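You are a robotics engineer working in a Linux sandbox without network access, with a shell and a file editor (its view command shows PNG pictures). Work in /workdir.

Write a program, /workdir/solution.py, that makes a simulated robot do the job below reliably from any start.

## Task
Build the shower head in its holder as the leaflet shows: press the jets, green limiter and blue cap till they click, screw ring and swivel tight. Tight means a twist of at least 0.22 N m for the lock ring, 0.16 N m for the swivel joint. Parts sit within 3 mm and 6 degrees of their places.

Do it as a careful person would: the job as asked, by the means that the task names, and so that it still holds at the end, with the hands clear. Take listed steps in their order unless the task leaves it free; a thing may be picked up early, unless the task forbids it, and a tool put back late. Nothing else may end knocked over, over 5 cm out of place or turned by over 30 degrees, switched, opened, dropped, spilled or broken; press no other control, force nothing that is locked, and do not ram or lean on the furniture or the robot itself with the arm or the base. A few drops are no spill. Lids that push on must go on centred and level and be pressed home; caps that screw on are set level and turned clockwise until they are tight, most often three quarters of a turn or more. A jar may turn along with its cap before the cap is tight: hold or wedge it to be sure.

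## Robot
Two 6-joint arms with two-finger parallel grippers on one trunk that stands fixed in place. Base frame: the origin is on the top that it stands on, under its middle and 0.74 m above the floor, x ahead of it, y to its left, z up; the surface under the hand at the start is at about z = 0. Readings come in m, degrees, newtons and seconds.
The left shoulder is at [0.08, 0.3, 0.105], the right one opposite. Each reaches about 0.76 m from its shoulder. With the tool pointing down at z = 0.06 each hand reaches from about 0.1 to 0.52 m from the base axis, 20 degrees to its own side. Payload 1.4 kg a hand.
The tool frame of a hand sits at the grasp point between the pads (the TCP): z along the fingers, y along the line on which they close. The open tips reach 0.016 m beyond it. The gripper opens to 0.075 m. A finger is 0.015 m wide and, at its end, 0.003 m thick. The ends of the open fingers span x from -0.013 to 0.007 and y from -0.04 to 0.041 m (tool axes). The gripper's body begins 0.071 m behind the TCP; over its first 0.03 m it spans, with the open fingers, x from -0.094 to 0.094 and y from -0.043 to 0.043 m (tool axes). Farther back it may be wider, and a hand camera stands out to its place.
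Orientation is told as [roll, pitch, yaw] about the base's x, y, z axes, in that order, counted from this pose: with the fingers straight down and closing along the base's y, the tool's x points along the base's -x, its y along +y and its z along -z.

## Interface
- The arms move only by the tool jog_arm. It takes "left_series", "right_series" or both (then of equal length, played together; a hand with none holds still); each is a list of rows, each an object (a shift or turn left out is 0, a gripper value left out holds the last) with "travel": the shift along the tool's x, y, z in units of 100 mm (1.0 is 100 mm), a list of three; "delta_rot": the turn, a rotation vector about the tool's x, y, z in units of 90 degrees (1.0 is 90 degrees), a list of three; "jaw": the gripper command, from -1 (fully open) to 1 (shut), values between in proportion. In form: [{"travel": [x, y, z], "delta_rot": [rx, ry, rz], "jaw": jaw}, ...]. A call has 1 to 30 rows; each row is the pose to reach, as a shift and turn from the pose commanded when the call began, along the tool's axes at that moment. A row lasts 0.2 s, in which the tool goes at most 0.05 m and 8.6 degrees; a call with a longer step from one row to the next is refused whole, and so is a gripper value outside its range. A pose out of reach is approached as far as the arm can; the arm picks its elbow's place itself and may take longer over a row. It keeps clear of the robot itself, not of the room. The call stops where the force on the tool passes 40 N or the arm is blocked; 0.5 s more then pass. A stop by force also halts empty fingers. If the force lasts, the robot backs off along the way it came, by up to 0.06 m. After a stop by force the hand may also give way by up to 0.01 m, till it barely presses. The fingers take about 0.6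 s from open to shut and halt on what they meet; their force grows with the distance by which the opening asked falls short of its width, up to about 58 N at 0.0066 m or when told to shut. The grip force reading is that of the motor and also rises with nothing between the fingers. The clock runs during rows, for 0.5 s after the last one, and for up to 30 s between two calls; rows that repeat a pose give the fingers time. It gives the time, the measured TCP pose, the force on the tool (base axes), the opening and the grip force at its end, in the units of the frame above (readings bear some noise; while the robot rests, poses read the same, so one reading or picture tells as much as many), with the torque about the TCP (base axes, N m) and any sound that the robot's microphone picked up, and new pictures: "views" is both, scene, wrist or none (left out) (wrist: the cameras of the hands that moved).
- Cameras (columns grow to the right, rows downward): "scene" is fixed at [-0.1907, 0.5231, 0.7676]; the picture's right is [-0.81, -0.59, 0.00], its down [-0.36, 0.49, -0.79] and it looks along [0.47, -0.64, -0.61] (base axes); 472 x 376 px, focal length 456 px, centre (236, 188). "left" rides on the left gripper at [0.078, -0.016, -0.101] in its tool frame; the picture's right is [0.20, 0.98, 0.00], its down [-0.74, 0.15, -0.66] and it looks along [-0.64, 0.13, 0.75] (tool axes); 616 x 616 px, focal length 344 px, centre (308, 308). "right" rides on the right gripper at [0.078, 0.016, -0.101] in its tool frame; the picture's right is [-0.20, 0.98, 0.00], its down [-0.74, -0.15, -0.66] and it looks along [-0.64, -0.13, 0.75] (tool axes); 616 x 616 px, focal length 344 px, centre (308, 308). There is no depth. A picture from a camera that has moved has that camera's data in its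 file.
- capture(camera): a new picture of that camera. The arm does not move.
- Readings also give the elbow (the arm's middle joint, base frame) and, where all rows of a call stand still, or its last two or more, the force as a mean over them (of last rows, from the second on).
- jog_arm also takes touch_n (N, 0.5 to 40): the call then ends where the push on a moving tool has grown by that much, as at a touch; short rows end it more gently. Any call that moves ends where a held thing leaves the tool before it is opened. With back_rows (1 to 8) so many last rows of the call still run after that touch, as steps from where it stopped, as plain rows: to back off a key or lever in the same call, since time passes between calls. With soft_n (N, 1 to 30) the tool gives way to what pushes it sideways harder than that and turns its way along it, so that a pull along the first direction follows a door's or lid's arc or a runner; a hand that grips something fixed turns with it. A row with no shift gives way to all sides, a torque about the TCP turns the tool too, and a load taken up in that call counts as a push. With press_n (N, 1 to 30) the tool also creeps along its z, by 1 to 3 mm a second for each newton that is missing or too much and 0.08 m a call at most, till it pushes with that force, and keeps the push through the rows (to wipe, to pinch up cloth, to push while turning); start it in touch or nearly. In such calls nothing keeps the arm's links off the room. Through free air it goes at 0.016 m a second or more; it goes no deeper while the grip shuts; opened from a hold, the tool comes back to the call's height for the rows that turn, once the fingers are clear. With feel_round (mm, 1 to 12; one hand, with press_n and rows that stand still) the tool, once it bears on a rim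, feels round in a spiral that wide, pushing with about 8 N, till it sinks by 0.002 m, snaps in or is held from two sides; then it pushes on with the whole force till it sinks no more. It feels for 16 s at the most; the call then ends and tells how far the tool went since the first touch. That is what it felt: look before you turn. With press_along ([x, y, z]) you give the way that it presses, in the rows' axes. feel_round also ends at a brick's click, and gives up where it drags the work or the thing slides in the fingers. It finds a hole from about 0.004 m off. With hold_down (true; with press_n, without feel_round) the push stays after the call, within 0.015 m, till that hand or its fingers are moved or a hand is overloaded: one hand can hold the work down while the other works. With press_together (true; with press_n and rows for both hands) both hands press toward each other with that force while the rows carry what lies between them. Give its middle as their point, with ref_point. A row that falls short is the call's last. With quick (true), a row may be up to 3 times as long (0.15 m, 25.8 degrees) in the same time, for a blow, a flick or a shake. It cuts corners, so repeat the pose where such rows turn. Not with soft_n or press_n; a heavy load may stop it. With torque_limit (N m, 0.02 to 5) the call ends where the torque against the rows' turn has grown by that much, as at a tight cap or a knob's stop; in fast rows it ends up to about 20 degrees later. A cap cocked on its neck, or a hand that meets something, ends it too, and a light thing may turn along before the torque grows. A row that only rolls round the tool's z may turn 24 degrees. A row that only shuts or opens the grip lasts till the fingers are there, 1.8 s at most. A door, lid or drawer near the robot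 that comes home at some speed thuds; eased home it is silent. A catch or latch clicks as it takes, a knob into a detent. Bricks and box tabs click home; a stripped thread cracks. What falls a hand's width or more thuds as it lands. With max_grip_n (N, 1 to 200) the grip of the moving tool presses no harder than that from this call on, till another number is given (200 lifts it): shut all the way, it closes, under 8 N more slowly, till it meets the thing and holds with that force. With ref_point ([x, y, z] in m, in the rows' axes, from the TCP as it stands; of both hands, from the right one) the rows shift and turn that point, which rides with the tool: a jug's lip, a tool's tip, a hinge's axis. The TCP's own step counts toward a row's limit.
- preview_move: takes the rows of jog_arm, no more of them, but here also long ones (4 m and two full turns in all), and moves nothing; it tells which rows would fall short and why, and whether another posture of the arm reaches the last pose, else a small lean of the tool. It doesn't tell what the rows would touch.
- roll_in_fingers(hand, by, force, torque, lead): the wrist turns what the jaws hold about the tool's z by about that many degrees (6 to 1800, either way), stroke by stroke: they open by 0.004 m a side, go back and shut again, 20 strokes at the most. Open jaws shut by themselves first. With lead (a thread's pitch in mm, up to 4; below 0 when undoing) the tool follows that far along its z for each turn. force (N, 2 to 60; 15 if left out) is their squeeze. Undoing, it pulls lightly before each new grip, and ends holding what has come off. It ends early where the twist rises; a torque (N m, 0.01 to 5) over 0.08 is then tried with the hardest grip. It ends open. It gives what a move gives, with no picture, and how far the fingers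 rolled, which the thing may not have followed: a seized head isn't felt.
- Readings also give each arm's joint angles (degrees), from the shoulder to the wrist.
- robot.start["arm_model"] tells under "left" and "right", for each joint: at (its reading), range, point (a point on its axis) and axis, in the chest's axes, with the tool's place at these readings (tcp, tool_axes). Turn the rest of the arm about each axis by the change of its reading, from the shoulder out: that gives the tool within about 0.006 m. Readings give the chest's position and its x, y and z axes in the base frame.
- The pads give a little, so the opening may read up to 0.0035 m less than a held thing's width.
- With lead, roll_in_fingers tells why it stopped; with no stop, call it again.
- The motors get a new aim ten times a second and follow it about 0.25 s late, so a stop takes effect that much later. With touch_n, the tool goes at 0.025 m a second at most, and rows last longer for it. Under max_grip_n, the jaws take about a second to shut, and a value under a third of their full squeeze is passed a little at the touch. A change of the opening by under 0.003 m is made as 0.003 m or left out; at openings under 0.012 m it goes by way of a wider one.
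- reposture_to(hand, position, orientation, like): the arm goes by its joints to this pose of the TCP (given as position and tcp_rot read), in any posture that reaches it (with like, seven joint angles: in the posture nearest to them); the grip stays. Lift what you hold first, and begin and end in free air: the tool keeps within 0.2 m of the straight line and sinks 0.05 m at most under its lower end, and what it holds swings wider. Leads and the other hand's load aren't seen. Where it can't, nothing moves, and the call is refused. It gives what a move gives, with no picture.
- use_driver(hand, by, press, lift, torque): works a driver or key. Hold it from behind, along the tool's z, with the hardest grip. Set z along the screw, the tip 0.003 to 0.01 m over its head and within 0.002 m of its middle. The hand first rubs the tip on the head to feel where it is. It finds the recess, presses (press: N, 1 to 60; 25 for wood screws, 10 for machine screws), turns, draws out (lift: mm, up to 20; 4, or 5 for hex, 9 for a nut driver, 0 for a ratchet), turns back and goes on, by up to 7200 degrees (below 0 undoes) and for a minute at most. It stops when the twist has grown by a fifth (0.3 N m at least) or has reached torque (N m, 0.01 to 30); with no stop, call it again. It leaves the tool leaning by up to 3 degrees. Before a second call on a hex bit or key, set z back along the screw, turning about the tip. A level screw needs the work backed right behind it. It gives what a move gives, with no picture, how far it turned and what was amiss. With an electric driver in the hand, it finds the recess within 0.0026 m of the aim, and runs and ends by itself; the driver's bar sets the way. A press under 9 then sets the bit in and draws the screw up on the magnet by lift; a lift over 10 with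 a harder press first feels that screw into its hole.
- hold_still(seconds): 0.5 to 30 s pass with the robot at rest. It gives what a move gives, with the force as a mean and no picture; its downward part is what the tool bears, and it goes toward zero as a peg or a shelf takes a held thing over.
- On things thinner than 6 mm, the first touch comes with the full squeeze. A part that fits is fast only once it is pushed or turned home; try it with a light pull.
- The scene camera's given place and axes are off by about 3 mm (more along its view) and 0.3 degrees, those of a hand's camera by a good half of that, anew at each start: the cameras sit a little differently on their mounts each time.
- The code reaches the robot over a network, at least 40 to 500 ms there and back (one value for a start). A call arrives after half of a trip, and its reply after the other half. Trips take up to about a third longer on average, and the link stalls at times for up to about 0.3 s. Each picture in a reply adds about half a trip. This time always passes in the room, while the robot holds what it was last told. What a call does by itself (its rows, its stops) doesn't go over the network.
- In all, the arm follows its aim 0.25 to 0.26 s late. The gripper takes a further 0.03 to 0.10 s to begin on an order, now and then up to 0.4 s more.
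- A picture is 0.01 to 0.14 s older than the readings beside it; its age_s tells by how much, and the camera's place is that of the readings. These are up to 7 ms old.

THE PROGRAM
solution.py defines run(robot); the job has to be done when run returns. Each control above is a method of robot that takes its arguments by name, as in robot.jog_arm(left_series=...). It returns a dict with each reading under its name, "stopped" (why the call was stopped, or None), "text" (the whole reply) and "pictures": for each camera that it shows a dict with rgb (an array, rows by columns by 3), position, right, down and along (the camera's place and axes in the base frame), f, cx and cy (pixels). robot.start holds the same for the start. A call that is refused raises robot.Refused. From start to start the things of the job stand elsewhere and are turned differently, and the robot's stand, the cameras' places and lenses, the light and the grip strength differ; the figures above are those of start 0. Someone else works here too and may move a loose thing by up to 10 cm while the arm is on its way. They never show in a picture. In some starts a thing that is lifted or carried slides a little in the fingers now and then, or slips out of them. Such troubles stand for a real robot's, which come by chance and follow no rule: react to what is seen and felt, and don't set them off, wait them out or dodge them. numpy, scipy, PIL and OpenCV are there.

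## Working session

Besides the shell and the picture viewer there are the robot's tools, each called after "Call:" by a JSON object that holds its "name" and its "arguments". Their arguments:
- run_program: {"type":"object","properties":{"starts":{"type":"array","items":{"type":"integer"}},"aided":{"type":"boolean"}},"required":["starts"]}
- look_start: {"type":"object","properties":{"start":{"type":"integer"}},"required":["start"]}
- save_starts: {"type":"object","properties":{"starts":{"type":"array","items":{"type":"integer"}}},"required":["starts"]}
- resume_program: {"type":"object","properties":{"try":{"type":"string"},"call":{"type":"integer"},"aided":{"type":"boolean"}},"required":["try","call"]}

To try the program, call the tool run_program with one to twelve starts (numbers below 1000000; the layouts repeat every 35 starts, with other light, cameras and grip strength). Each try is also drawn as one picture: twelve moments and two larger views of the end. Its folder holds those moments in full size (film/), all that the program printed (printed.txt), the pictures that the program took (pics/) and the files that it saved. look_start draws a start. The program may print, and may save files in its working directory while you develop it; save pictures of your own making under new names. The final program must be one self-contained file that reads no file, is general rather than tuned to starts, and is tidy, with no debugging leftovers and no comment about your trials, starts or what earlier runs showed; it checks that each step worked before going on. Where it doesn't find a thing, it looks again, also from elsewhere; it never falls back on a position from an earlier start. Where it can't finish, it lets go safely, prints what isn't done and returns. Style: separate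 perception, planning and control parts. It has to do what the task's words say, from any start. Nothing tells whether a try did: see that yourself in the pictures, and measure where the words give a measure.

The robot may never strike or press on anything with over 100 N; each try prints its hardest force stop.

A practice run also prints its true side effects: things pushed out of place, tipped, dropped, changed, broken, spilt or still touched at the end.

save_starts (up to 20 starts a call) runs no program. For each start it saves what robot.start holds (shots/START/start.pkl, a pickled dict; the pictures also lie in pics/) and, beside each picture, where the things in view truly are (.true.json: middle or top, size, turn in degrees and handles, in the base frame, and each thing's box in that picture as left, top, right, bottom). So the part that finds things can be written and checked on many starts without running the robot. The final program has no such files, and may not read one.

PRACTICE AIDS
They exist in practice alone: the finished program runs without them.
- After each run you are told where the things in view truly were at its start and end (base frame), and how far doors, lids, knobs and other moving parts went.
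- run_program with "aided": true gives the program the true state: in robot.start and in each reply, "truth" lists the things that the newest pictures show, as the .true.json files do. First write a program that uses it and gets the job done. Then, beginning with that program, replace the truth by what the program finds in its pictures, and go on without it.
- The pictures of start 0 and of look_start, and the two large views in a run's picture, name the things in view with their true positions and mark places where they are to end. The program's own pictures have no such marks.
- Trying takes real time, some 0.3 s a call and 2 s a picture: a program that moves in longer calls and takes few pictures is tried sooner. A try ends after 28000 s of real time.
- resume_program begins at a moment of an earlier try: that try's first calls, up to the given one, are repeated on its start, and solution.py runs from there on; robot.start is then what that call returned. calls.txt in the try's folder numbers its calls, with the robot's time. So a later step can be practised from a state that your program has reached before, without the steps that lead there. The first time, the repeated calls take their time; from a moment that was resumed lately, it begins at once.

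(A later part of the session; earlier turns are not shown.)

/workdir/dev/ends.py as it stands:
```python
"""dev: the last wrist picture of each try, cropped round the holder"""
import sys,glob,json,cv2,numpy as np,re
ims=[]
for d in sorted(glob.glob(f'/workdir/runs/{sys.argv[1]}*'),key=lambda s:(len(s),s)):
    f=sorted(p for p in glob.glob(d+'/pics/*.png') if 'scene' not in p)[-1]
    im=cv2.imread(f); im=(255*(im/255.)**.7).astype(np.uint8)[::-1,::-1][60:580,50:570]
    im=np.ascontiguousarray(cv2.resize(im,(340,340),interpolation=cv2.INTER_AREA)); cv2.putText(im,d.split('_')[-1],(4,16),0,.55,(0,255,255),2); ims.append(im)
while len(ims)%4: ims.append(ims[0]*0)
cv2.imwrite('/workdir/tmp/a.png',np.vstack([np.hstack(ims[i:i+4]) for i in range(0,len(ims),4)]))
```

View /workdir/tmp/a.png

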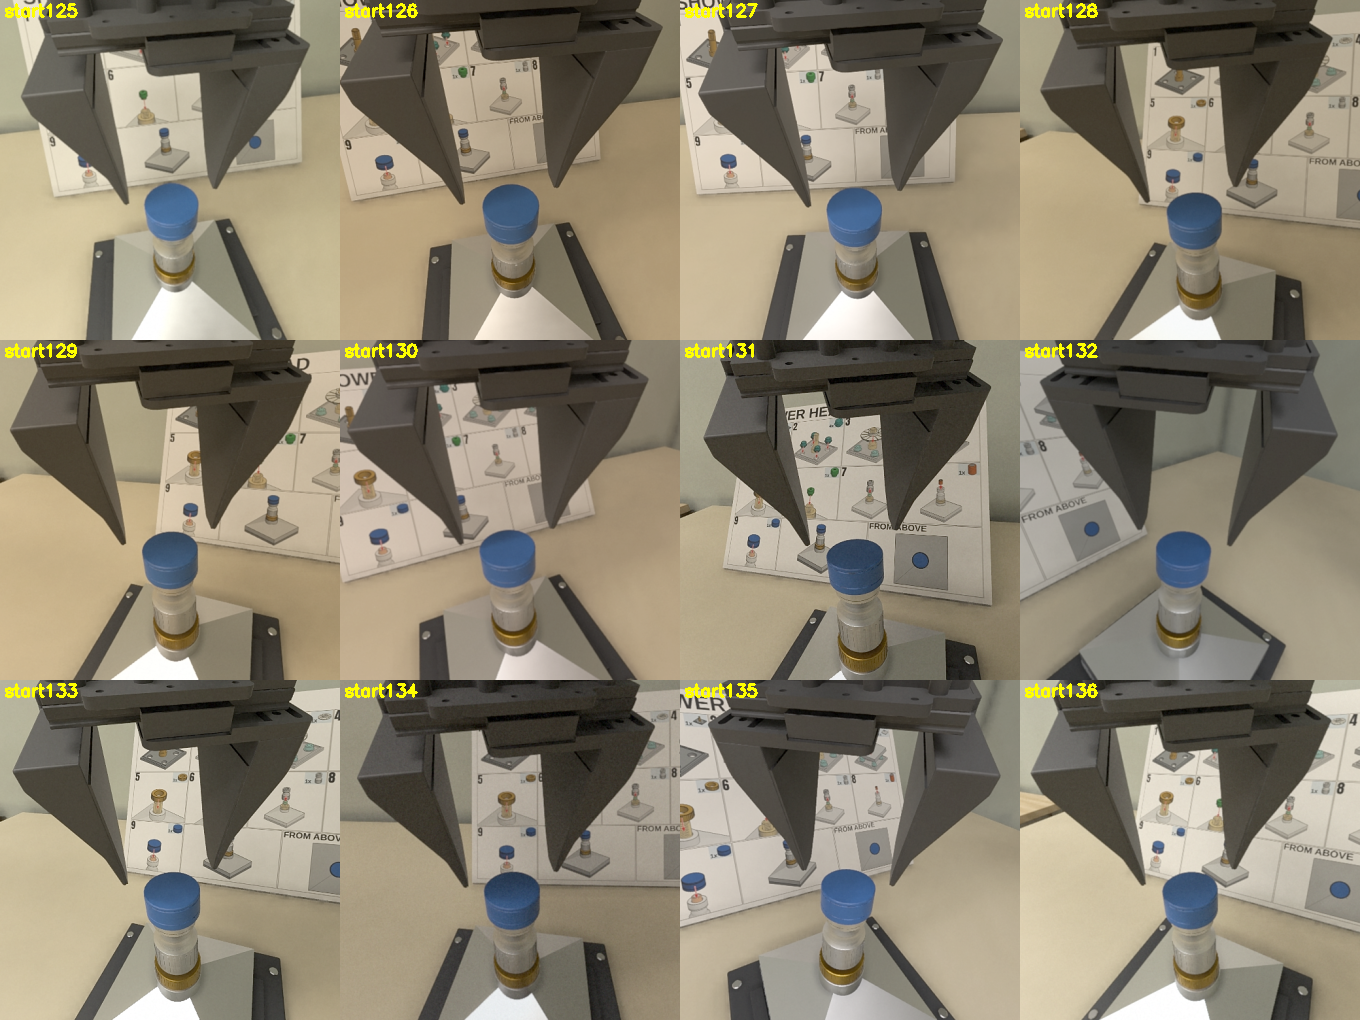

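View /workdir/runs/061_start128/film.png

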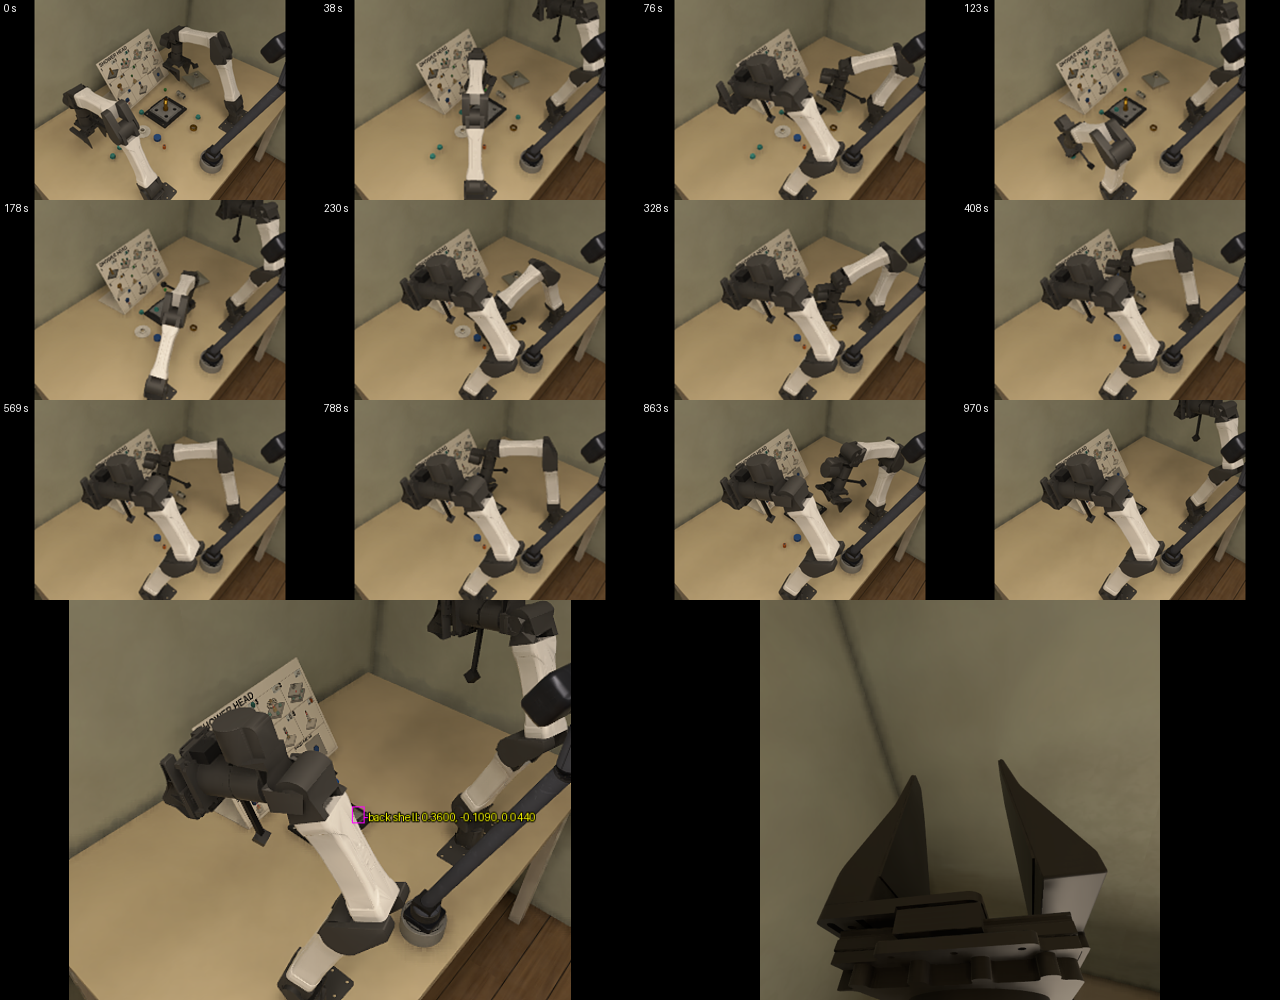

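Call:
{"name": "run_program", "arguments": {"starts": [137,138,139,140,141,142,143,144,145,146,147,148], "aided": false}}

```text
start 137: the program ran to its end; ended at 1060 s after 437 calls; force stops 0; side effects: none; picture: runs/062_start137/film.png
truly, at the start (base frame, m): water spreader middle [0.135, -0.087, 0.007], turned 129.0 degrees; back shell middle [0.458, -0.472, 0.024], turned -107.0 degrees; grit filter middle [0.29, 0.078, 0.011], turned -5.0 degrees; jet insert middle [0.343, 0.18, 0.01], turned -59.0 degrees; jet insert middle [0.292, 0.121, 0.01], turned 84.0 degrees; jet insert middle [0.476, -0.008, 0.01], turned -9.0 degrees; jet insert middle [0.403, 0.162, 0.01], turned 72.0 degrees; lock ring middle [0.349, 0.092, 0.006], turned -56.0 degrees; flow limiter middle [0.221, -0.045, 0.008], turned -43.0 degrees; swivel joint middle [0.174, -0.308, 0.016], turned -52.0 degrees; dust cap middle [0.458, 0.164, 0.009], turned -79.0 degrees; shower face plate middle [0.36, -0.108, 0.053], turned -90.0 degrees; leaflet middle [0.613, -0.15, 0.133], turned -87.0 degrees
truly, at the end (base frame, m): back shell middle [0.36, -0.108, 0.044], turned -91.0 degrees; grit filter middle [0.359, -0.109, 0.137], turned -34.0 degrees; lock ring middle [0.36, -0.108, 0.074], turned -37.0 degrees; swivel joint middle [0.36, -0.108, 0.111], turned -91.0 degrees; dust cap middle [0.36, -0.108, 0.142], turned -177.0 degrees
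The shower head is built.

start 138: the program ran to its end; ended at 1044 s after 442 calls; force stops 0; side effects: none; picture: runs/062_start138/film.png
truly, at the start (base frame, m): water spreader middle [0.436, 0.256, 0.007], turned 3.0 degrees; back shell middle [0.413, -0.299, 0.024], turned 62.0 degrees; grit filter middle [0.193, 0.058, 0.011], turned 167.0 degrees; jet insert middle [0.25, -0.021, 0.01], turned 5.0 degrees; jet insert middle [0.372, 0.162, 0.01], turned -159.0 degrees; jet insert middle [0.404, 0.384, 0.01], turned 20.0 degrees; jet insert middle [0.279, 0.237, 0.01], turned 111.0 degrees; lock ring middle [0.16, -0.017, 0.006], turned -158.0 degrees; flow limiter middle [0.218, -0.196, 0.008], turned 109.0 degrees; swivel joint middle [0.235, -0.105, 0.016], turned -88.0 degrees; dust cap middle [0.302, 0.35, 0.009], turned 107.0 degrees; shower face plate middle [0.36, -0.008, 0.053], turned -90.0 degrees; leaflet middle [0.638, 0.006, 0.133], turned -91.0 degrees
truly, at the end (base frame, m): back shell middle [0.36, -0.008, 0.044], turned 89.0 degrees; lock ring middle [0.36, -0.008, 0.074], turned -144.0 degrees; swivel joint middle [0.36, -0.008, 0.111], turned -36.0 degrees; dust cap middle [0.36, -0.008, 0.142], turned 45.0 degrees
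Trying again: the limiter has been moved.
Trying again: the swivel slipped out of the fingers.
Trying again: the swivel has been moved.
The shower head is built.

start 139: the program ran to its end; ended at 1467 s after 695 calls; force stops 0; side effects: none; picture: runs/062_start139/film.png
truly, at the start (base frame, m): water spreader middle [0.221, 0.089, 0.007], turned 45.0 degrees; back shell middle [0.685, 0.094, 0.024], turned -90.0 degrees; grit filter middle [0.259, -0.118, 0.011], turned -22.0 degrees; jet insert middle [0.391, 0.135, 0.01], turned 47.0 degrees; jet insert middle [0.384, -0.107, 0.01], turned 4.0 degrees; jet insert middle [0.335, 0.123, 0.01], turned 100.0 degrees; jet insert middle [0.397, 0.003, 0.01], turned 11.0 degrees; lock ring middle [0.735, -0.034, 0.006], turned -127.0 degrees; flow limiter middle [0.62, 0.185, 0.008], turned -13.0 degrees; swivel joint middle [0.513, -0.127, 0.016], turned -165.0 degrees; dust cap middle [0.156, -0.078, 0.009], turned 20.0 degrees; shower face plate middle [0.508, 0.06, 0.053], turned 0.0 degrees; leaflet middle [0.591, 0.316, 0.133], turned 0.0 degrees
truly, at the end (base frame, m): back shell middle [0.508, 0.06, 0.044], turned -91.0 degrees; lock ring middle [0.508, 0.06, 0.074], turned -57.0 degrees; swivel joint middle [0.508, 0.06, 0.111], turned -2.0 degrees; dust cap middle [0.508, 0.06, 0.142], turned 66.0 degrees
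Trying again: the lock ring wasn't gripped as planned.
The shower head is built.

start 140: the program ran to its end; ended at 1060 s after 454 calls; force stops 0; side effects: none; picture: runs/062_start140/film.png
truly, at the start (base frame, m): water spreader middle [0.205, 0.003, 0.007], turned -6.0 degrees; back shell middle [0.333, -0.458, 0.024], turned -99.0 degrees; grit filter middle [0.276, -0.101, 0.011], turned -126.0 degrees; jet insert middle [0.398, 0.168, 0.01], turned -61.0 degrees; jet insert middle [0.158, -0.088, 0.01], turned 179.0 degrees; jet insert middle [0.18, -0.166, 0.01], turned 125.0 degrees; lock ring middle [0.462, -0.468, 0.006], turned -149.0 degrees; flow limiter middle [0.236, -0.438, 0.008], turned 113.0 degrees; swivel joint middle [0.17, -0.501, 0.016], turned -4.0 degrees; dust cap middle [0.377, -0.01, 0.009], turned 96.0 degrees; shower face plate middle [0.31, -0.258, 0.053], turned -90.0 degrees; leaflet middle [0.578, -0.191, 0.133], turned -94.0 degrees
truly, at the end (base frame, m): water spreader middle [0.309, -0.258, 0.041], turned -48.0 degrees; back shell middle [0.31, -0.259, 0.044], turned -91.0 degrees; grit filter middle [0.31, -0.259, 0.137], turned -165.0 degrees; jet insert middle [0.343, -0.293, 0.023], turned 166.0 degrees; jet insert middle [0.276, -0.224, 0.023], turned -156.0 degrees; lock ring middle [0.31, -0.258, 0.074], turned -69.0 degrees; swivel joint middle [0.31, -0.258, 0.111], turned -133.0 degrees; dust cap middle [0.31, -0.258, 0.142], turned 59.0 degrees
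The shower head is built.

start 141: the program ran to its end; ended at 1194 s after 526 calls; force stops 0; side effects: none; picture: runs/062_start141/film.png
truly, at the start (base frame, m): water spreader middle [0.408, 0.056, 0.007], turned -57.0 degrees; back shell middle [0.445, -0.277, 0.024], turned 91.0 degrees; grit filter middle [0.386, 0.318, 0.011], turned 23.0 degrees; jet insert middle [0.565, 0.233, 0.01], turned 103.0 degrees; jet insert middle [0.476, -0.106, 0.01], turned -128.0 degrees; jet insert middle [0.224, -0.163, 0.01], turned 57.0 degrees; jet insert middle [0.278, 0.178, 0.01], turned 101.0 degrees; lock ring middle [0.327, -0.332, 0.006], turned -41.0 degrees; flow limiter middle [0.493, -0.386, 0.008], turned 14.0 degrees; swivel joint middle [0.235, -0.236, 0.016], turned -48.0 degrees; dust cap middle [0.31, 0.079, 0.009], turned 54.0 degrees; shower face plate middle [0.36, -0.108, 0.053], turned -90.0 degrees; leaflet middle [0.637, -0.086, 0.133], turned -86.0 degrees
truly, at the end (base frame, m): back shell middle [0.359, -0.108, 0.044], turned 89.0 degrees; grit filter middle [0.36, -0.108, 0.137], turned -28.0 degrees; lock ring middle [0.36, -0.108, 0.074], turned 54.0 degrees; swivel joint middle [0.36, -0.108, 0.111], turned -93.0 degrees; dust cap middle [0.36, -0.108, 0.142], turned 20.0 degrees
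Trying again: the jet doesn't go in.
Trying again: the shell slipped out of the fingers.
The shower head is built.

start 142: the program ran to its end; ended at 1079 s after 432 calls; force stops 0; side effects: none; picture: runs/062_start142/film.png
truly, at the start (base frame, m): water spreader middle [0.357, -0.038, 0.007], turned -156.0 degrees; back shell middle [0.265, -0.424, 0.024], turned -91.0 degrees; grit filter middle [0.177, -0.175, 0.011], turned -91.0 degrees; jet insert middle [0.41, 0.159, 0.01], turned -34.0 degrees; jet insert middle [0.249, 0.055, 0.01], turned 94.0 degrees; jet insert middle [0.143, -0.239, 0.01], turned 173.0 degrees; jet insert middle [0.317, 0.063, 0.01], turned -159.0 degrees; flow limiter middle [0.398, -0.549, 0.008], turned -100.0 degrees; swivel joint middle [0.144, -0.477, 0.016], turned -178.0 degrees; dust cap middle [0.234, -0.02, 0.009], turned 103.0 degrees; shower face plate middle [0.31, -0.208, 0.053], turned -90.0 degrees; leaflet middle [0.599, -0.227, 0.133], turned -91.0 degrees
truly, at the end (base frame, m): water spreader middle [0.31, -0.208, 0.041], turned -177.0 degrees; back shell middle [0.31, -0.208, 0.044], turned -1.0 degrees; grit filter middle [0.31, -0.209, 0.137], turned -99.0 degrees; jet insert middle [0.344, -0.243, 0.023], turned -167.0 degrees; jet insert middle [0.276, -0.242, 0.023], turned -72.0 degrees; lock ring middle [0.31, -0.208, 0.074], turned -116.0 degrees; swivel joint middle [0.31, -0.208, 0.111], turned 173.0 degrees; dust cap middle [0.31, -0.208, 0.142], turned 60.0 degrees
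The shower head is built.

start 143: the program ran to its end; ended at 979 s after 456 calls; force stops 0; side effects: none; picture: runs/062_start143/film.png
truly, at the start (base frame, m): water spreader middle [0.411, 0.146, 0.007], turned -79.0 degrees; back shell middle [0.41, -0.331, 0.024], turned -108.0 degrees; grit filter middle [0.478, -0.132, 0.011], turned -86.0 degrees; jet insert middle [0.355, 0.258, 0.01], turned -164.0 degrees; jet insert middle [0.213, 0.064, 0.01], turned -4.0 degrees; jet insert middle [0.22, 0.169, 0.01], turned -46.0 degrees; jet insert middle [0.268, 0.045, 0.01], turned -104.0 degrees; lock ring middle [0.154, -0.348, 0.006], turned 66.0 degrees; flow limiter middle [0.24, -0.136, 0.008], turned 118.0 degrees; swivel joint middle [0.379, -0.467, 0.016], turned 53.0 degrees; dust cap middle [0.35, 0.049, 0.009], turned -33.0 degrees; shower face plate middle [0.36, -0.108, 0.053], turned -90.0 degrees; leaflet middle [0.64, -0.061, 0.133], turned -85.0 degrees
truly, at the end (base frame, m): water spreader middle [0.36, -0.109, 0.041], turned -149.0 degrees; back shell middle [0.36, -0.109, 0.044], turned -91.0 degrees; jet insert middle [0.394, -0.075, 0.023], turned -48.0 degrees; lock ring middle [0.36, -0.108, 0.074], turned -105.0 degrees; flow limiter middle [0.36, -0.108, 0.096], turned 100.0 degrees; swivel joint middle [0.36, -0.108, 0.111], turned -98.0 degrees; dust cap middle [0.36, -0.108, 0.142], turned -61.0 degrees
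The shower head is built.

start 144: the program ran to its end; ended at 1350 s after 565 calls; force stops 0; side effects: none; picture: runs/062_start144/film.png
truly, at the start (base frame, m): water spreader middle [0.411, 0.074, 0.007], turned 126.0 degrees; back shell middle [0.457, -0.364, 0.024], turned -93.0 degrees; grit filter middle [0.468, 0.199, 0.011], turned -50.0 degrees; jet insert middle [0.224, -0.067, 0.01], turned 88.0 degrees; jet insert middle [0.396, 0.252, 0.01], turned -147.0 degrees; jet insert middle [0.295, 0.015, 0.01], turned -66.0 degrees; jet insert middle [0.236, 0.247, 0.01], turned -9.0 degrees; lock ring middle [0.18, -0.347, 0.006], turned 173.0 degrees; flow limiter middle [0.223, -0.14, 0.008], turned 116.0 degrees; swivel joint middle [0.345, -0.261, 0.016], turned -119.0 degrees; dust cap middle [0.373, 0.185, 0.009], turned -99.0 degrees; shower face plate middle [0.36, -0.108, 0.053], turned -90.0 degrees; leaflet middle [0.637, -0.131, 0.133], turned -91.0 degrees
truly, at the end (base frame, m): back shell middle [0.359, -0.108, 0.044], turned -91.0 degrees; lock ring middle [0.36, -0.108, 0.074], turned -37.0 degrees; swivel joint middle [0.36, -0.108, 0.111], turned -20.0 degrees; dust cap middle [0.36, -0.108, 0.142], turned -165.0 degrees
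Trying again: the jet has been moved.
Trying again: the jet doesn't go in.
Trying again: the jet slipped out of the fingers.
Trying again: the jet slipped out of the fingers.
The shower head is built.

start 145: the program ran to its end; ended at 1043 s after 440 calls; force stops 0; side effects: none; picture: runs/062_start145/film.png
truly, at the start (base frame, m): water spreader middle [0.402, 0.125, 0.007], turned -66.0 degrees; back shell middle [0.366, -0.365, 0.024], turned -7.0 degrees; grit filter middle [0.355, 0.036, 0.011], turned -170.0 degrees; jet insert middle [0.426, 0.213, 0.01], turned -58.0 degrees; jet insert middle [0.243, -0.053, 0.01], turned 82.0 degrees; jet insert middle [0.23, -0.216, 0.01], turned -68.0 degrees; jet insert middle [0.498, 0.258, 0.01], turned 105.0 degrees; flow limiter middle [0.261, -0.314, 0.008], turned 156.0 degrees; swivel joint middle [0.203, -0.311, 0.016], turned 36.0 degrees; dust cap middle [0.199, -0.115, 0.009], turned -22.0 degrees; shower face plate middle [0.36, -0.108, 0.053], turned -90.0 degrees; leaflet middle [0.646, -0.124, 0.133], turned -87.0 degrees
truly, at the end (base frame, m): water spreader middle [0.36, -0.109, 0.041], turned -164.0 degrees; back shell middle [0.36, -0.108, 0.044], turned -1.0 degrees; jet insert middle [0.326, -0.074, 0.023], turned 117.0 degrees; jet insert middle [0.394, -0.075, 0.023], turned -50.0 degrees; lock ring middle [0.36, -0.108, 0.074], turned 143.0 degrees; swivel joint middle [0.36, -0.108, 0.111], turned -107.0 degrees; dust cap middle [0.36, -0.108, 0.142], turned -40.0 degrees
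Trying again: the jet has been moved.
The shower head is built.

start 146: the program ran to its end; ended at 1127 s after 486 calls; force stops 0; side effects: none; picture: runs/062_start146/film.png
truly, at the start (base frame, m): water spreader middle [0.319, 0.165, 0.007], turned 153.0 degrees; back shell middle [0.432, -0.339, 0.024], turned -97.0 degrees; grit filter middle [0.401, 0.081, 0.011], turned -84.0 degrees; jet insert middle [0.21, 0.133, 0.01], turned -22.0 degrees; jet insert middle [0.513, 0.093, 0.01], turned -75.0 degrees; jet insert middle [0.427, 0.252, 0.01], turned 0.0 degrees; lock ring middle [0.166, -0.074, 0.006], turned 104.0 degrees; swivel joint middle [0.176, -0.216, 0.016], turned -104.0 degrees; dust cap middle [0.243, 0.268, 0.009], turned -65.0 degrees; shower face plate middle [0.36, -0.108, 0.053], turned -90.0 degrees; leaflet middle [0.633, -0.192, 0.133], turned -86.0 degrees
truly, at the end (base frame, m): back shell middle [0.359, -0.108, 0.044], turned -91.0 degrees; grit filter middle [0.359, -0.108, 0.137], turned -102.0 degrees; lock ring middle [0.36, -0.108, 0.074], turned 120.0 degrees; swivel joint middle [0.36, -0.108, 0.111], turned -137.0 degrees; dust cap middle [0.36, -0.108, 0.142], turned -164.0 degrees
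The shower head is built.

start 147: the program ran to its end; ended at 992 s after 467 calls; force stops 0; side effects: none; picture: runs/062_start147/film.png
truly, at the start (base frame, m): water spreader middle [0.397, 0.203, 0.007], turned -4.0 degrees; back shell middle [0.514, -0.26, 0.024], turned 8.0 degrees; grit filter middle [0.486, 0.322, 0.011], turned -23.0 degrees; jet insert middle [0.442, 0.122, 0.01], turned 147.0 degrees; jet insert middle [0.077, 0.121, 0.01], turned -126.0 degrees; jet insert middle [0.227, -0.052, 0.01], turned -26.0 degrees; jet insert middle [0.136, -0.001, 0.01], turned 34.0 degrees; lock ring middle [0.246, 0.014, 0.006], turned -176.0 degrees; flow limiter middle [0.221, -0.368, 0.008], turned -71.0 degrees; dust cap middle [0.227, 0.342, 0.009], turned 96.0 degrees; shower face plate middle [0.36, -0.008, 0.053], turned -90.0 degrees; leaflet middle [0.632, 0.069, 0.133], turned -85.0 degrees
truly, at the end (base frame, m): back shell middle [0.36, -0.008, 0.044], turned 89.0 degrees; lock ring middle [0.36, -0.008, 0.074], turned -117.0 degrees; swivel joint middle [0.36, -0.008, 0.111], turned -104.0 degrees; dust cap middle [0.36, -0.008, 0.142], turned 10.0 degrees
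The shower head is built.

start 148: the program ran to its end; ended at 1020 s after 452 calls; force stops 0; side effects: none; picture: runs/062_start148/film.png
truly, at the start (base frame, m): water spreader middle [0.328, 0.21, 0.007], turned 39.0 degrees; back shell middle [0.148, 0.117, 0.024], turned -140.0 degrees; grit filter middle [0.379, -0.078, 0.011], turned 126.0 degrees; jet insert middle [0.487, 0.323, 0.01], turned 51.0 degrees; jet insert middle [0.435, 0.18, 0.01], turned 107.0 degrees; jet insert middle [0.355, 0.353, 0.01], turned -73.0 degrees; jet insert middle [0.496, 0.252, 0.01], turned 4.0 degrees; lock ring middle [0.449, -0.02, 0.006], turned -59.0 degrees; flow limiter middle [0.102, -0.113, 0.008], turned -21.0 degrees; swivel joint middle [0.231, -0.208, 0.016], turned 148.0 degrees; dust cap middle [0.569, 0.153, 0.009], turned 77.0 degrees; leaflet middle [0.513, -0.172, 0.133], turned -131.0 degrees; shower face plate middle [0.319, 0.022, 0.053], turned -135.0 degrees
truly, at the end (base frame, m): back shell middle [0.319, 0.023, 0.044], turned -136.0 degrees; lock ring middle [0.319, 0.022, 0.074], turned -142.0 degrees; swivel joint middle [0.319, 0.022, 0.111], turned -30.0 degrees; dust cap middle [0.319, 0.022, 0.142], turned 44.0 degrees
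The shower head is built.
```

Call:
{"name": "run_program", "arguments": {"starts": [149,150,151,152,153,154,155,156,157,158,159], "aided": false}}

```text
start 149: the program ran to its end; ended at 1259 s after 524 calls; force stops 0; side effects: none; picture: runs/063_start149/film.png
truly, at the start (base frame, m): water spreader middle [0.181, 0.064, 0.007], turned -19.0 degrees; back shell middle [0.324, -0.237, 0.024], turned -90.0 degrees; grit filter middle [0.421, -0.04, 0.011], turned 95.0 degrees; jet insert middle [0.186, -0.095, 0.01], turned 75.0 degrees; jet insert middle [0.453, 0.188, 0.01], turned 153.0 degrees; jet insert middle [0.381, 0.287, 0.01], turned -89.0 degrees; jet insert middle [0.42, -0.167, 0.01], turned -15.0 degrees; lock ring middle [0.388, 0.143, 0.006], turned -130.0 degrees; flow limiter middle [0.222, -0.2, 0.008], turned 119.0 degrees; swivel joint middle [0.366, -0.385, 0.016], turned 111.0 degrees; dust cap middle [0.285, 0.129, 0.009], turned 116.0 degrees; leaflet middle [0.574, -0.127, 0.133], turned -92.0 degrees; shower face plate middle [0.31, -0.058, 0.053], turned -90.0 degrees
truly, at the end (base frame, m): back shell middle [0.31, -0.059, 0.044], turned -91.0 degrees; grit filter middle [0.31, -0.058, 0.137], turned 88.0 degrees; lock ring middle [0.31, -0.058, 0.074], turned -116.0 degrees; flow limiter middle [0.31, -0.058, 0.096], turned 146.0 degrees; swivel joint middle [0.31, -0.058, 0.111], turned -21.0 degrees; dust cap middle [0.31, -0.058, 0.142], turned 96.0 degrees
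Trying again: the jet slipped out of the fingers.
The shower head is built.

start 150: the program ran to its end; ended at 1053 s after 475 calls; force stops 0; side effects: none; picture: runs/063_start150/film.png
truly, at the start (base frame, m): water spreader middle [0.465, 0.154, 0.007], turned -179.0 degrees; back shell middle [0.398, -0.368, 0.024], turned -6.0 degrees; jet insert middle [0.398, 0.002, 0.01], turned -121.0 degrees; jet insert middle [0.21, -0.106, 0.01], turned 97.0 degrees; jet insert middle [0.491, -0.146, 0.01], turned 71.0 degrees; jet insert middle [0.206, -0.19, 0.01], turned 86.0 degrees; lock ring middle [0.218, -0.339, 0.006], turned 159.0 degrees; swivel joint middle [0.37, -0.499, 0.016], turned 140.0 degrees; dust cap middle [0.231, 0.075, 0.009], turned 110.0 degrees; shower face plate middle [0.36, -0.208, 0.053], turned -90.0 degrees; leaflet middle [0.644, -0.271, 0.133], turned -90.0 degrees
truly, at the end (base frame, m): water spreader middle [0.36, -0.208, 0.041], turned 133.0 degrees; back shell middle [0.36, -0.209, 0.044], turned -1.0 degrees; jet insert middle [0.325, -0.242, 0.023], turned -7.0 degrees; jet insert middle [0.327, -0.174, 0.023], turned 139.0 degrees; jet insert middle [0.393, -0.243, 0.023], turned 166.0 degrees; jet insert middle [0.394, -0.175, 0.023], turned 70.0 degrees; dust cap middle [0.36, -0.208, 0.142], turned 71.0 degrees
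Trying again: the spreader slipped out of the fingers.
The shower head is built.

start 151: the program ran to its end; ended at 2123 s after 894 calls; force stops 0; side effects: none; picture: runs/063_start151/film.png
truly, at the start (base frame, m): water spreader middle [0.355, 0.159, 0.007], turned 37.0 degrees; back shell middle [0.787, 0.077, 0.024], turned 178.0 degrees; grit filter middle [0.391, -0.205, 0.011], turned 167.0 degrees; jet insert middle [0.416, -0.096, 0.01], turned -144.0 degrees; jet insert middle [0.262, -0.192, 0.01], turned 178.0 degrees; jet insert middle [0.691, 0.003, 0.01], turned 170.0 degrees; jet insert middle [0.468, -0.115, 0.01], turned 158.0 degrees; lock ring middle [0.733, -0.116, 0.006], turned 129.0 degrees; flow limiter middle [0.438, 0.012, 0.008], turned 116.0 degrees; swivel joint middle [0.531, 0.134, 0.016], turned 136.0 degrees; dust cap middle [0.359, -0.028, 0.009], turned -134.0 degrees; leaflet middle [0.644, 0.287, 0.133], turned -3.0 degrees; shower face plate middle [0.558, 0.01, 0.053], turned 0.0 degrees
truly, at the end (base frame, m): back shell middle [0.559, 0.01, 0.044], turned 179.0 degrees; lock ring middle [0.558, 0.01, 0.074], turned 157.0 degrees; swivel joint middle [0.558, 0.01, 0.111], turned -75.0 degrees; dust cap middle [0.558, 0.01, 0.142], turned -148.0 degrees
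The shower head is built.

start 152: the program ran to its end; ended at 1094 s after 454 calls; force stops 0; side effects: none; picture: runs/063_start152/film.png
truly, at the start (base frame, m): water spreader middle [0.34, 0.061, 0.007], turned -85.0 degrees; back shell middle [0.436, -0.424, 0.024], turned -92.0 degrees; grit filter middle [0.297, -0.032, 0.011], turned 97.0 degrees; jet insert middle [0.159, -0.078, 0.01], turned 38.0 degrees; jet insert middle [0.254, -0.111, 0.01], turned 62.0 degrees; jet insert middle [0.491, -0.234, 0.01], turned 117.0 degrees; jet insert middle [0.304, 0.174, 0.01], turned 69.0 degrees; lock ring middle [0.211, -0.418, 0.006], turned -14.0 degrees; flow limiter middle [0.483, -0.165, 0.008], turned -18.0 degrees; swivel joint middle [0.193, -0.199, 0.016], turned 51.0 degrees; dust cap middle [0.478, -0.059, 0.009], turned 56.0 degrees; shower face plate middle [0.36, -0.208, 0.053], turned -90.0 degrees; leaflet middle [0.644, -0.104, 0.133], turned -92.0 degrees
truly, at the end (base frame, m): water spreader middle [0.36, -0.209, 0.041], turned -114.0 degrees; back shell middle [0.36, -0.209, 0.044], turned -91.0 degrees; grit filter middle [0.36, -0.208, 0.137], turned 65.0 degrees; jet insert middle [0.393, -0.243, 0.023], turned -59.0 degrees; lock ring middle [0.36, -0.208, 0.074], turned 101.0 degrees; flow limiter middle [0.36, -0.208, 0.096], turned -9.0 degrees; swivel joint middle [0.36, -0.208, 0.111], turned -156.0 degrees; dust cap middle [0.36, -0.208, 0.142], turned 53.0 degrees
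Trying again: the swivel isn't where it was seen.
Trying again: the swivel isn't where it was seen.
The shower head is built.

start 153: the program ran to its end; ended at 953 s after 429 calls; force stops 0; side effects: none; picture: runs/063_start153/film.png
truly, at the start (base frame, m): water spreader middle [0.479, 0.082, 0.007], turned 137.0 degrees; back shell middle [0.367, -0.385, 0.024], turned 101.0 degrees; grit filter middle [0.43, -0.189, 0.011], turned -114.0 degrees; jet insert middle [0.308, 0.078, 0.01], turned -138.0 degrees; jet insert middle [0.128, -0.123, 0.01], turned -173.0 degrees; jet insert middle [0.372, -0.076, 0.01], turned -57.0 degrees; jet insert middle [0.163, -0.183, 0.01], turned 99.0 degrees; lock ring middle [0.21, -0.355, 0.006], turned -170.0 degrees; flow limiter middle [0.211, -0.53, 0.008], turned 19.0 degrees; swivel joint middle [0.16, -0.256, 0.016], turned -59.0 degrees; dust cap middle [0.225, 0.168, 0.009], turned 93.0 degrees; shower face plate middle [0.31, -0.208, 0.053], turned -90.0 degrees; leaflet middle [0.578, -0.211, 0.133], turned -87.0 degrees
truly, at the end (base frame, m): water spreader middle [0.309, -0.208, 0.041], turned 36.0 degrees; back shell middle [0.31, -0.208, 0.044], turned 179.0 degrees; grit filter middle [0.31, -0.208, 0.137], turned -80.0 degrees; jet insert middle [0.275, -0.242, 0.023], turned 164.0 degrees; jet insert middle [0.277, -0.174, 0.023], turned 163.0 degrees; lock ring middle [0.31, -0.208, 0.074], turned -67.0 degrees; swivel joint middle [0.31, -0.208, 0.111], turned -109.0 degrees; dust cap middle [0.31, -0.208, 0.142], turned 39.0 degrees
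The shower head is built.

start 154: the program ran to its end; ended at 1107 s after 455 calls; force stops 0; side effects: none; picture: runs/063_start154/film.png
truly, at the start (base frame, m): water spreader middle [0.263, 0.267, 0.007], turned 51.0 degrees; back shell middle [0.54, -0.142, 0.024], turned 143.0 degrees; grit filter middle [0.314, 0.136, 0.011], turned 82.0 degrees; jet insert middle [0.196, 0.119, 0.01], turned -179.0 degrees; jet insert middle [0.164, 0.183, 0.01], turned 12.0 degrees; jet insert middle [0.192, -0.065, 0.01], turned -174.0 degrees; jet insert middle [0.119, -0.127, 0.01], turned 168.0 degrees; lock ring middle [0.318, -0.212, 0.006], turned -160.0 degrees; flow limiter middle [0.384, -0.222, 0.008], turned 26.0 degrees; swivel joint middle [0.636, -0.317, 0.016], turned -160.0 degrees; dust cap middle [0.036, 0.12, 0.009], turned -18.0 degrees; shower face plate middle [0.367, -0.07, 0.053], turned -45.0 degrees; leaflet middle [0.549, 0.113, 0.133], turned -45.0 degrees
truly, at the end (base frame, m): back shell middle [0.366, -0.069, 0.044], turned 134.0 degrees; lock ring middle [0.367, -0.07, 0.074], turned -102.0 degrees; swivel joint middle [0.367, -0.07, 0.111], turned -25.0 degrees; dust cap middle [0.367, -0.07, 0.142], turned -100.0 degrees
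The shower head is built.

start 155: the program ran to its end; ended at 1127 s after 458 calls; force stops 0; side effects: none; picture: runs/063_start155/film.png
truly, at the start (base frame, m): water spreader middle [0.467, 0.104, 0.007], turned 142.0 degrees; back shell middle [0.34, -0.569, 0.024], turned 122.0 degrees; grit filter middle [0.233, -0.099, 0.011], turned -167.0 degrees; jet insert middle [0.468, -0.119, 0.01], turned 148.0 degrees; jet insert middle [0.276, 0.103, 0.01], turned -8.0 degrees; jet insert middle [0.339, 0.115, 0.01], turned 111.0 degrees; jet insert middle [0.249, -0.291, 0.01], turned 28.0 degrees; lock ring middle [0.493, -0.292, 0.006], turned -66.0 degrees; flow limiter middle [0.503, -0.201, 0.008], turned -34.0 degrees; swivel joint middle [0.187, -0.42, 0.016], turned -94.0 degrees; dust cap middle [0.163, 0.082, 0.009], turned -111.0 degrees; shower face plate middle [0.36, -0.208, 0.053], turned -90.0 degrees; leaflet middle [0.651, -0.271, 0.133], turned -91.0 degrees
truly, at the end (base frame, m): water spreader middle [0.359, -0.208, 0.041], turned 95.0 degrees; back shell middle [0.36, -0.209, 0.044], turned 179.0 degrees; grit filter middle [0.36, -0.209, 0.137], turned 164.0 degrees; jet insert middle [0.327, -0.174, 0.023], turned -117.0 degrees; jet insert middle [0.326, -0.242, 0.023], turned -52.0 degrees; jet insert middle [0.393, -0.243, 0.023], turned -4.0 degrees; lock ring middle [0.36, -0.208, 0.074], turned 0.0 degrees; flow limiter middle [0.36, -0.208, 0.096], turned -25.0 degrees; swivel joint middle [0.36, -0.208, 0.111], turned -89.0 degrees; dust cap middle [0.36, -0.208, 0.142], turned -164.0 degrees
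Trying again: the jet has been moved.
Trying again: the swivel isn't where it was seen.
The shower head is built.

start 156: the program ran to its end; ended at 1018 s after 451 calls; force stops 0; side effects: none; picture: runs/063_start156/film.png
truly, at the start (base frame, m): water spreader middle [0.464, 0.314, 0.007], turned -115.0 degrees; back shell middle [0.318, -0.2, 0.024], turned 92.0 degrees; grit filter middle [0.423, 0.143, 0.011], turned 18.0 degrees; jet insert middle [0.411, 0.185, 0.01], turned -163.0 degrees; jet insert middle [0.314, 0.137, 0.01], turned 78.0 degrees; jet insert middle [0.356, 0.296, 0.01], turned 78.0 degrees; jet insert middle [0.195, -0.041, 0.01], turned 50.0 degrees; lock ring middle [0.175, 0.101, 0.006], turned -156.0 degrees; flow limiter middle [0.22, -0.202, 0.008], turned 33.0 degrees; swivel joint middle [0.47, -0.13, 0.016], turned 89.0 degrees; dust cap middle [0.247, 0.249, 0.009], turned -109.0 degrees; shower face plate middle [0.36, -0.008, 0.053], turned -90.0 degrees; leaflet middle [0.627, 0.015, 0.133], turned -89.0 degrees
truly, at the end (base frame, m): back shell middle [0.359, -0.008, 0.044], turned 89.0 degrees; lock ring middle [0.36, -0.008, 0.074], turned -142.0 degrees; swivel joint middle [0.36, -0.008, 0.111], turned 147.0 degrees; dust cap middle [0.36, -0.008, 0.142], turned -172.0 degrees
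The shower head is built.

start 157: the program ran to its end; ended at 1066 s after 462 calls; force stops 0; side effects: none; picture: runs/063_start157/film.png
truly, at the start (base frame, m): water spreader middle [0.326, 0.069, 0.007], turned 73.0 degrees; back shell middle [0.392, -0.366, 0.024], turned -60.0 degrees; grit filter middle [0.44, 0.179, 0.011], turned 157.0 degrees; jet insert middle [0.487, -0.086, 0.01], turned -15.0 degrees; jet insert middle [0.332, 0.266, 0.01], turned 42.0 degrees; jet insert middle [0.492, -0.187, 0.01], turned -29.0 degrees; jet insert middle [0.184, -0.055, 0.01], turned 36.0 degrees; lock ring middle [0.219, -0.189, 0.006], turned -138.0 degrees; flow limiter middle [0.266, -0.308, 0.008], turned 17.0 degrees; swivel joint middle [0.354, -0.222, 0.016], turned 160.0 degrees; dust cap middle [0.456, 0.039, 0.009], turned -95.0 degrees; shower face plate middle [0.36, -0.108, 0.053], turned -90.0 degrees; leaflet middle [0.638, -0.088, 0.133], turned -92.0 degrees
truly, at the end (base frame, m): back shell middle [0.36, -0.109, 0.044], turned -1.0 degrees; grit filter middle [0.36, -0.108, 0.137], turned 121.0 degrees; lock ring middle [0.36, -0.108, 0.074], turned -147.0 degrees; swivel joint middle [0.36, -0.108, 0.111], turned 16.0 degrees; dust cap middle [0.36, -0.108, 0.142], turned -113.0 degrees
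The shower head is built.

start 158: the program ran to its end; ended at 1033 s after 431 calls; force stops 0; side effects: none; picture: runs/063_start158/film.png
truly, at the start (base frame, m): water spreader middle [0.291, 0.082, 0.007], turned -106.0 degrees; back shell middle [0.327, -0.649, 0.024], turned -5.0 degrees; grit filter middle [0.252, -0.099, 0.011], turned -1.0 degrees; jet insert middle [0.472, -0.317, 0.01], turned 177.0 degrees; jet insert middle [0.34, -0.027, 0.01], turned 34.0 degrees; jet insert middle [0.432, -0.168, 0.01], turned -76.0 degrees; jet insert middle [0.411, -0.001, 0.01], turned 146.0 degrees; lock ring middle [0.234, -0.419, 0.006], turned -162.0 degrees; flow limiter middle [0.179, -0.552, 0.008], turned -127.0 degrees; swivel joint middle [0.154, -0.356, 0.016], turned -60.0 degrees; dust cap middle [0.236, -0.169, 0.009], turned 133.0 degrees; shower face plate middle [0.36, -0.308, 0.053], turned -90.0 degrees; leaflet middle [0.615, -0.281, 0.133], turned -92.0 degrees
truly, at the end (base frame, m): water spreader middle [0.359, -0.308, 0.041], turned -168.0 degrees; back shell middle [0.36, -0.308, 0.044], turned 89.0 degrees; grit filter middle [0.36, -0.308, 0.137], turned -49.0 degrees; jet insert middle [0.326, -0.342, 0.023], turned -11.0 degrees; jet insert middle [0.394, -0.275, 0.023], turned 14.0 degrees; jet insert middle [0.326, -0.274, 0.023], turned -11.0 degrees; jet insert middle [0.394, -0.343, 0.023], turned -22.0 degrees; lock ring middle [0.36, -0.308, 0.074], turned -80.0 degrees; flow limiter middle [0.36, -0.308, 0.096], turned -67.0 degrees; swivel joint middle [0.36, -0.308, 0.111], turned -122.0 degrees; dust cap middle [0.36, -0.308, 0.142], turned 97.0 degrees
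The shower head is built.

start 159: the program ran to its end; ended at 1312 s after 497 calls; force stops 0; side effects: none; picture: runs/063_start159/film.png
truly, at the start (base frame, m): water spreader middle [0.17, 0.015, 0.007], turned -28.0 degrees; back shell middle [0.336, -0.215, 0.024], turned -80.0 degrees; grit filter middle [0.493, 0.212, 0.011], turned -70.0 degrees; jet insert middle [0.444, 0.272, 0.01], turned -53.0 degrees; jet insert middle [0.458, 0.059, 0.01], turned -143.0 degrees; jet insert middle [0.389, 0.192, 0.01], turned 111.0 degrees; jet insert middle [0.305, 0.243, 0.01], turned -156.0 degrees; lock ring middle [0.272, -0.375, 0.006], turned -96.0 degrees; flow limiter middle [0.192, -0.156, 0.008], turned 108.0 degrees; swivel joint middle [0.466, -0.057, 0.016], turned -112.0 degrees; dust cap middle [0.205, 0.143, 0.009], turned -39.0 degrees; shower face plate middle [0.36, -0.008, 0.053], turned -90.0 degrees; leaflet middle [0.612, -0.035, 0.133], turned -88.0 degrees
truly, at the end (base frame, m): back shell middle [0.36, -0.008, 0.044], turned -1.0 degrees; lock ring middle [0.36, -0.008, 0.074], turned 20.0 degrees; swivel joint middle [0.36, -0.008, 0.111], turned -45.0 degrees; dust cap middle [0.36, -0.008, 0.142], turned -17.0 degrees
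Trying again: the spreader slipped out of the fingers.
Trying again: the shell isn't where it was seen.
Trying again: the swivel isn't where it was seen.
The shower head is built.
```

```bash
cd /workdir && export OMP_NUM_THREADS=1 && python3 dev/ends.py 062 && cp tmp/a.png tmp/b.png && python3 dev/ends.py 063; grep -h "Trying again" runs/06[123]_*/printed.txt | sort | uniq -c | sort -rn; grep -l "slipped" runs/06[123]_*/printed.txt | wc -l; grep -ih "force" runs/06[123]_*/printed.txt | sort | uniq -c | head
```

```text
      4 Trying again: the swivel isn't where it was seen.
      4 Trying again: the jet has been moved.
      3 Trying again: the lock ring slipped out of the fingers.
      3 Trying again: the jet slipped out of the fingers.
      2 Trying again: the spreader slipped out of the fingers.
      2 Trying again: the shell isn't where it was seen.
      2 Trying again: the jet doesn't go in.
      1 Trying again: the swivel slipped out of the fingers.
      1 Trying again: the swivel has been moved.
      1 Trying again: the shell slipped out of the fingers.
      1 Trying again: the shell has been moved.
      1 Trying again: the robot keeps the right arm from where it was sent.
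      1 Trying again: the lock ring wasn't gripped as planned.
      1 Trying again: the lock ring doesn't get tight.
      1 Trying again: the limiter has been moved.
      1 Trying again: the jet can't be put in as it is held.
      1 Trying again: the filter has been moved.
7
```

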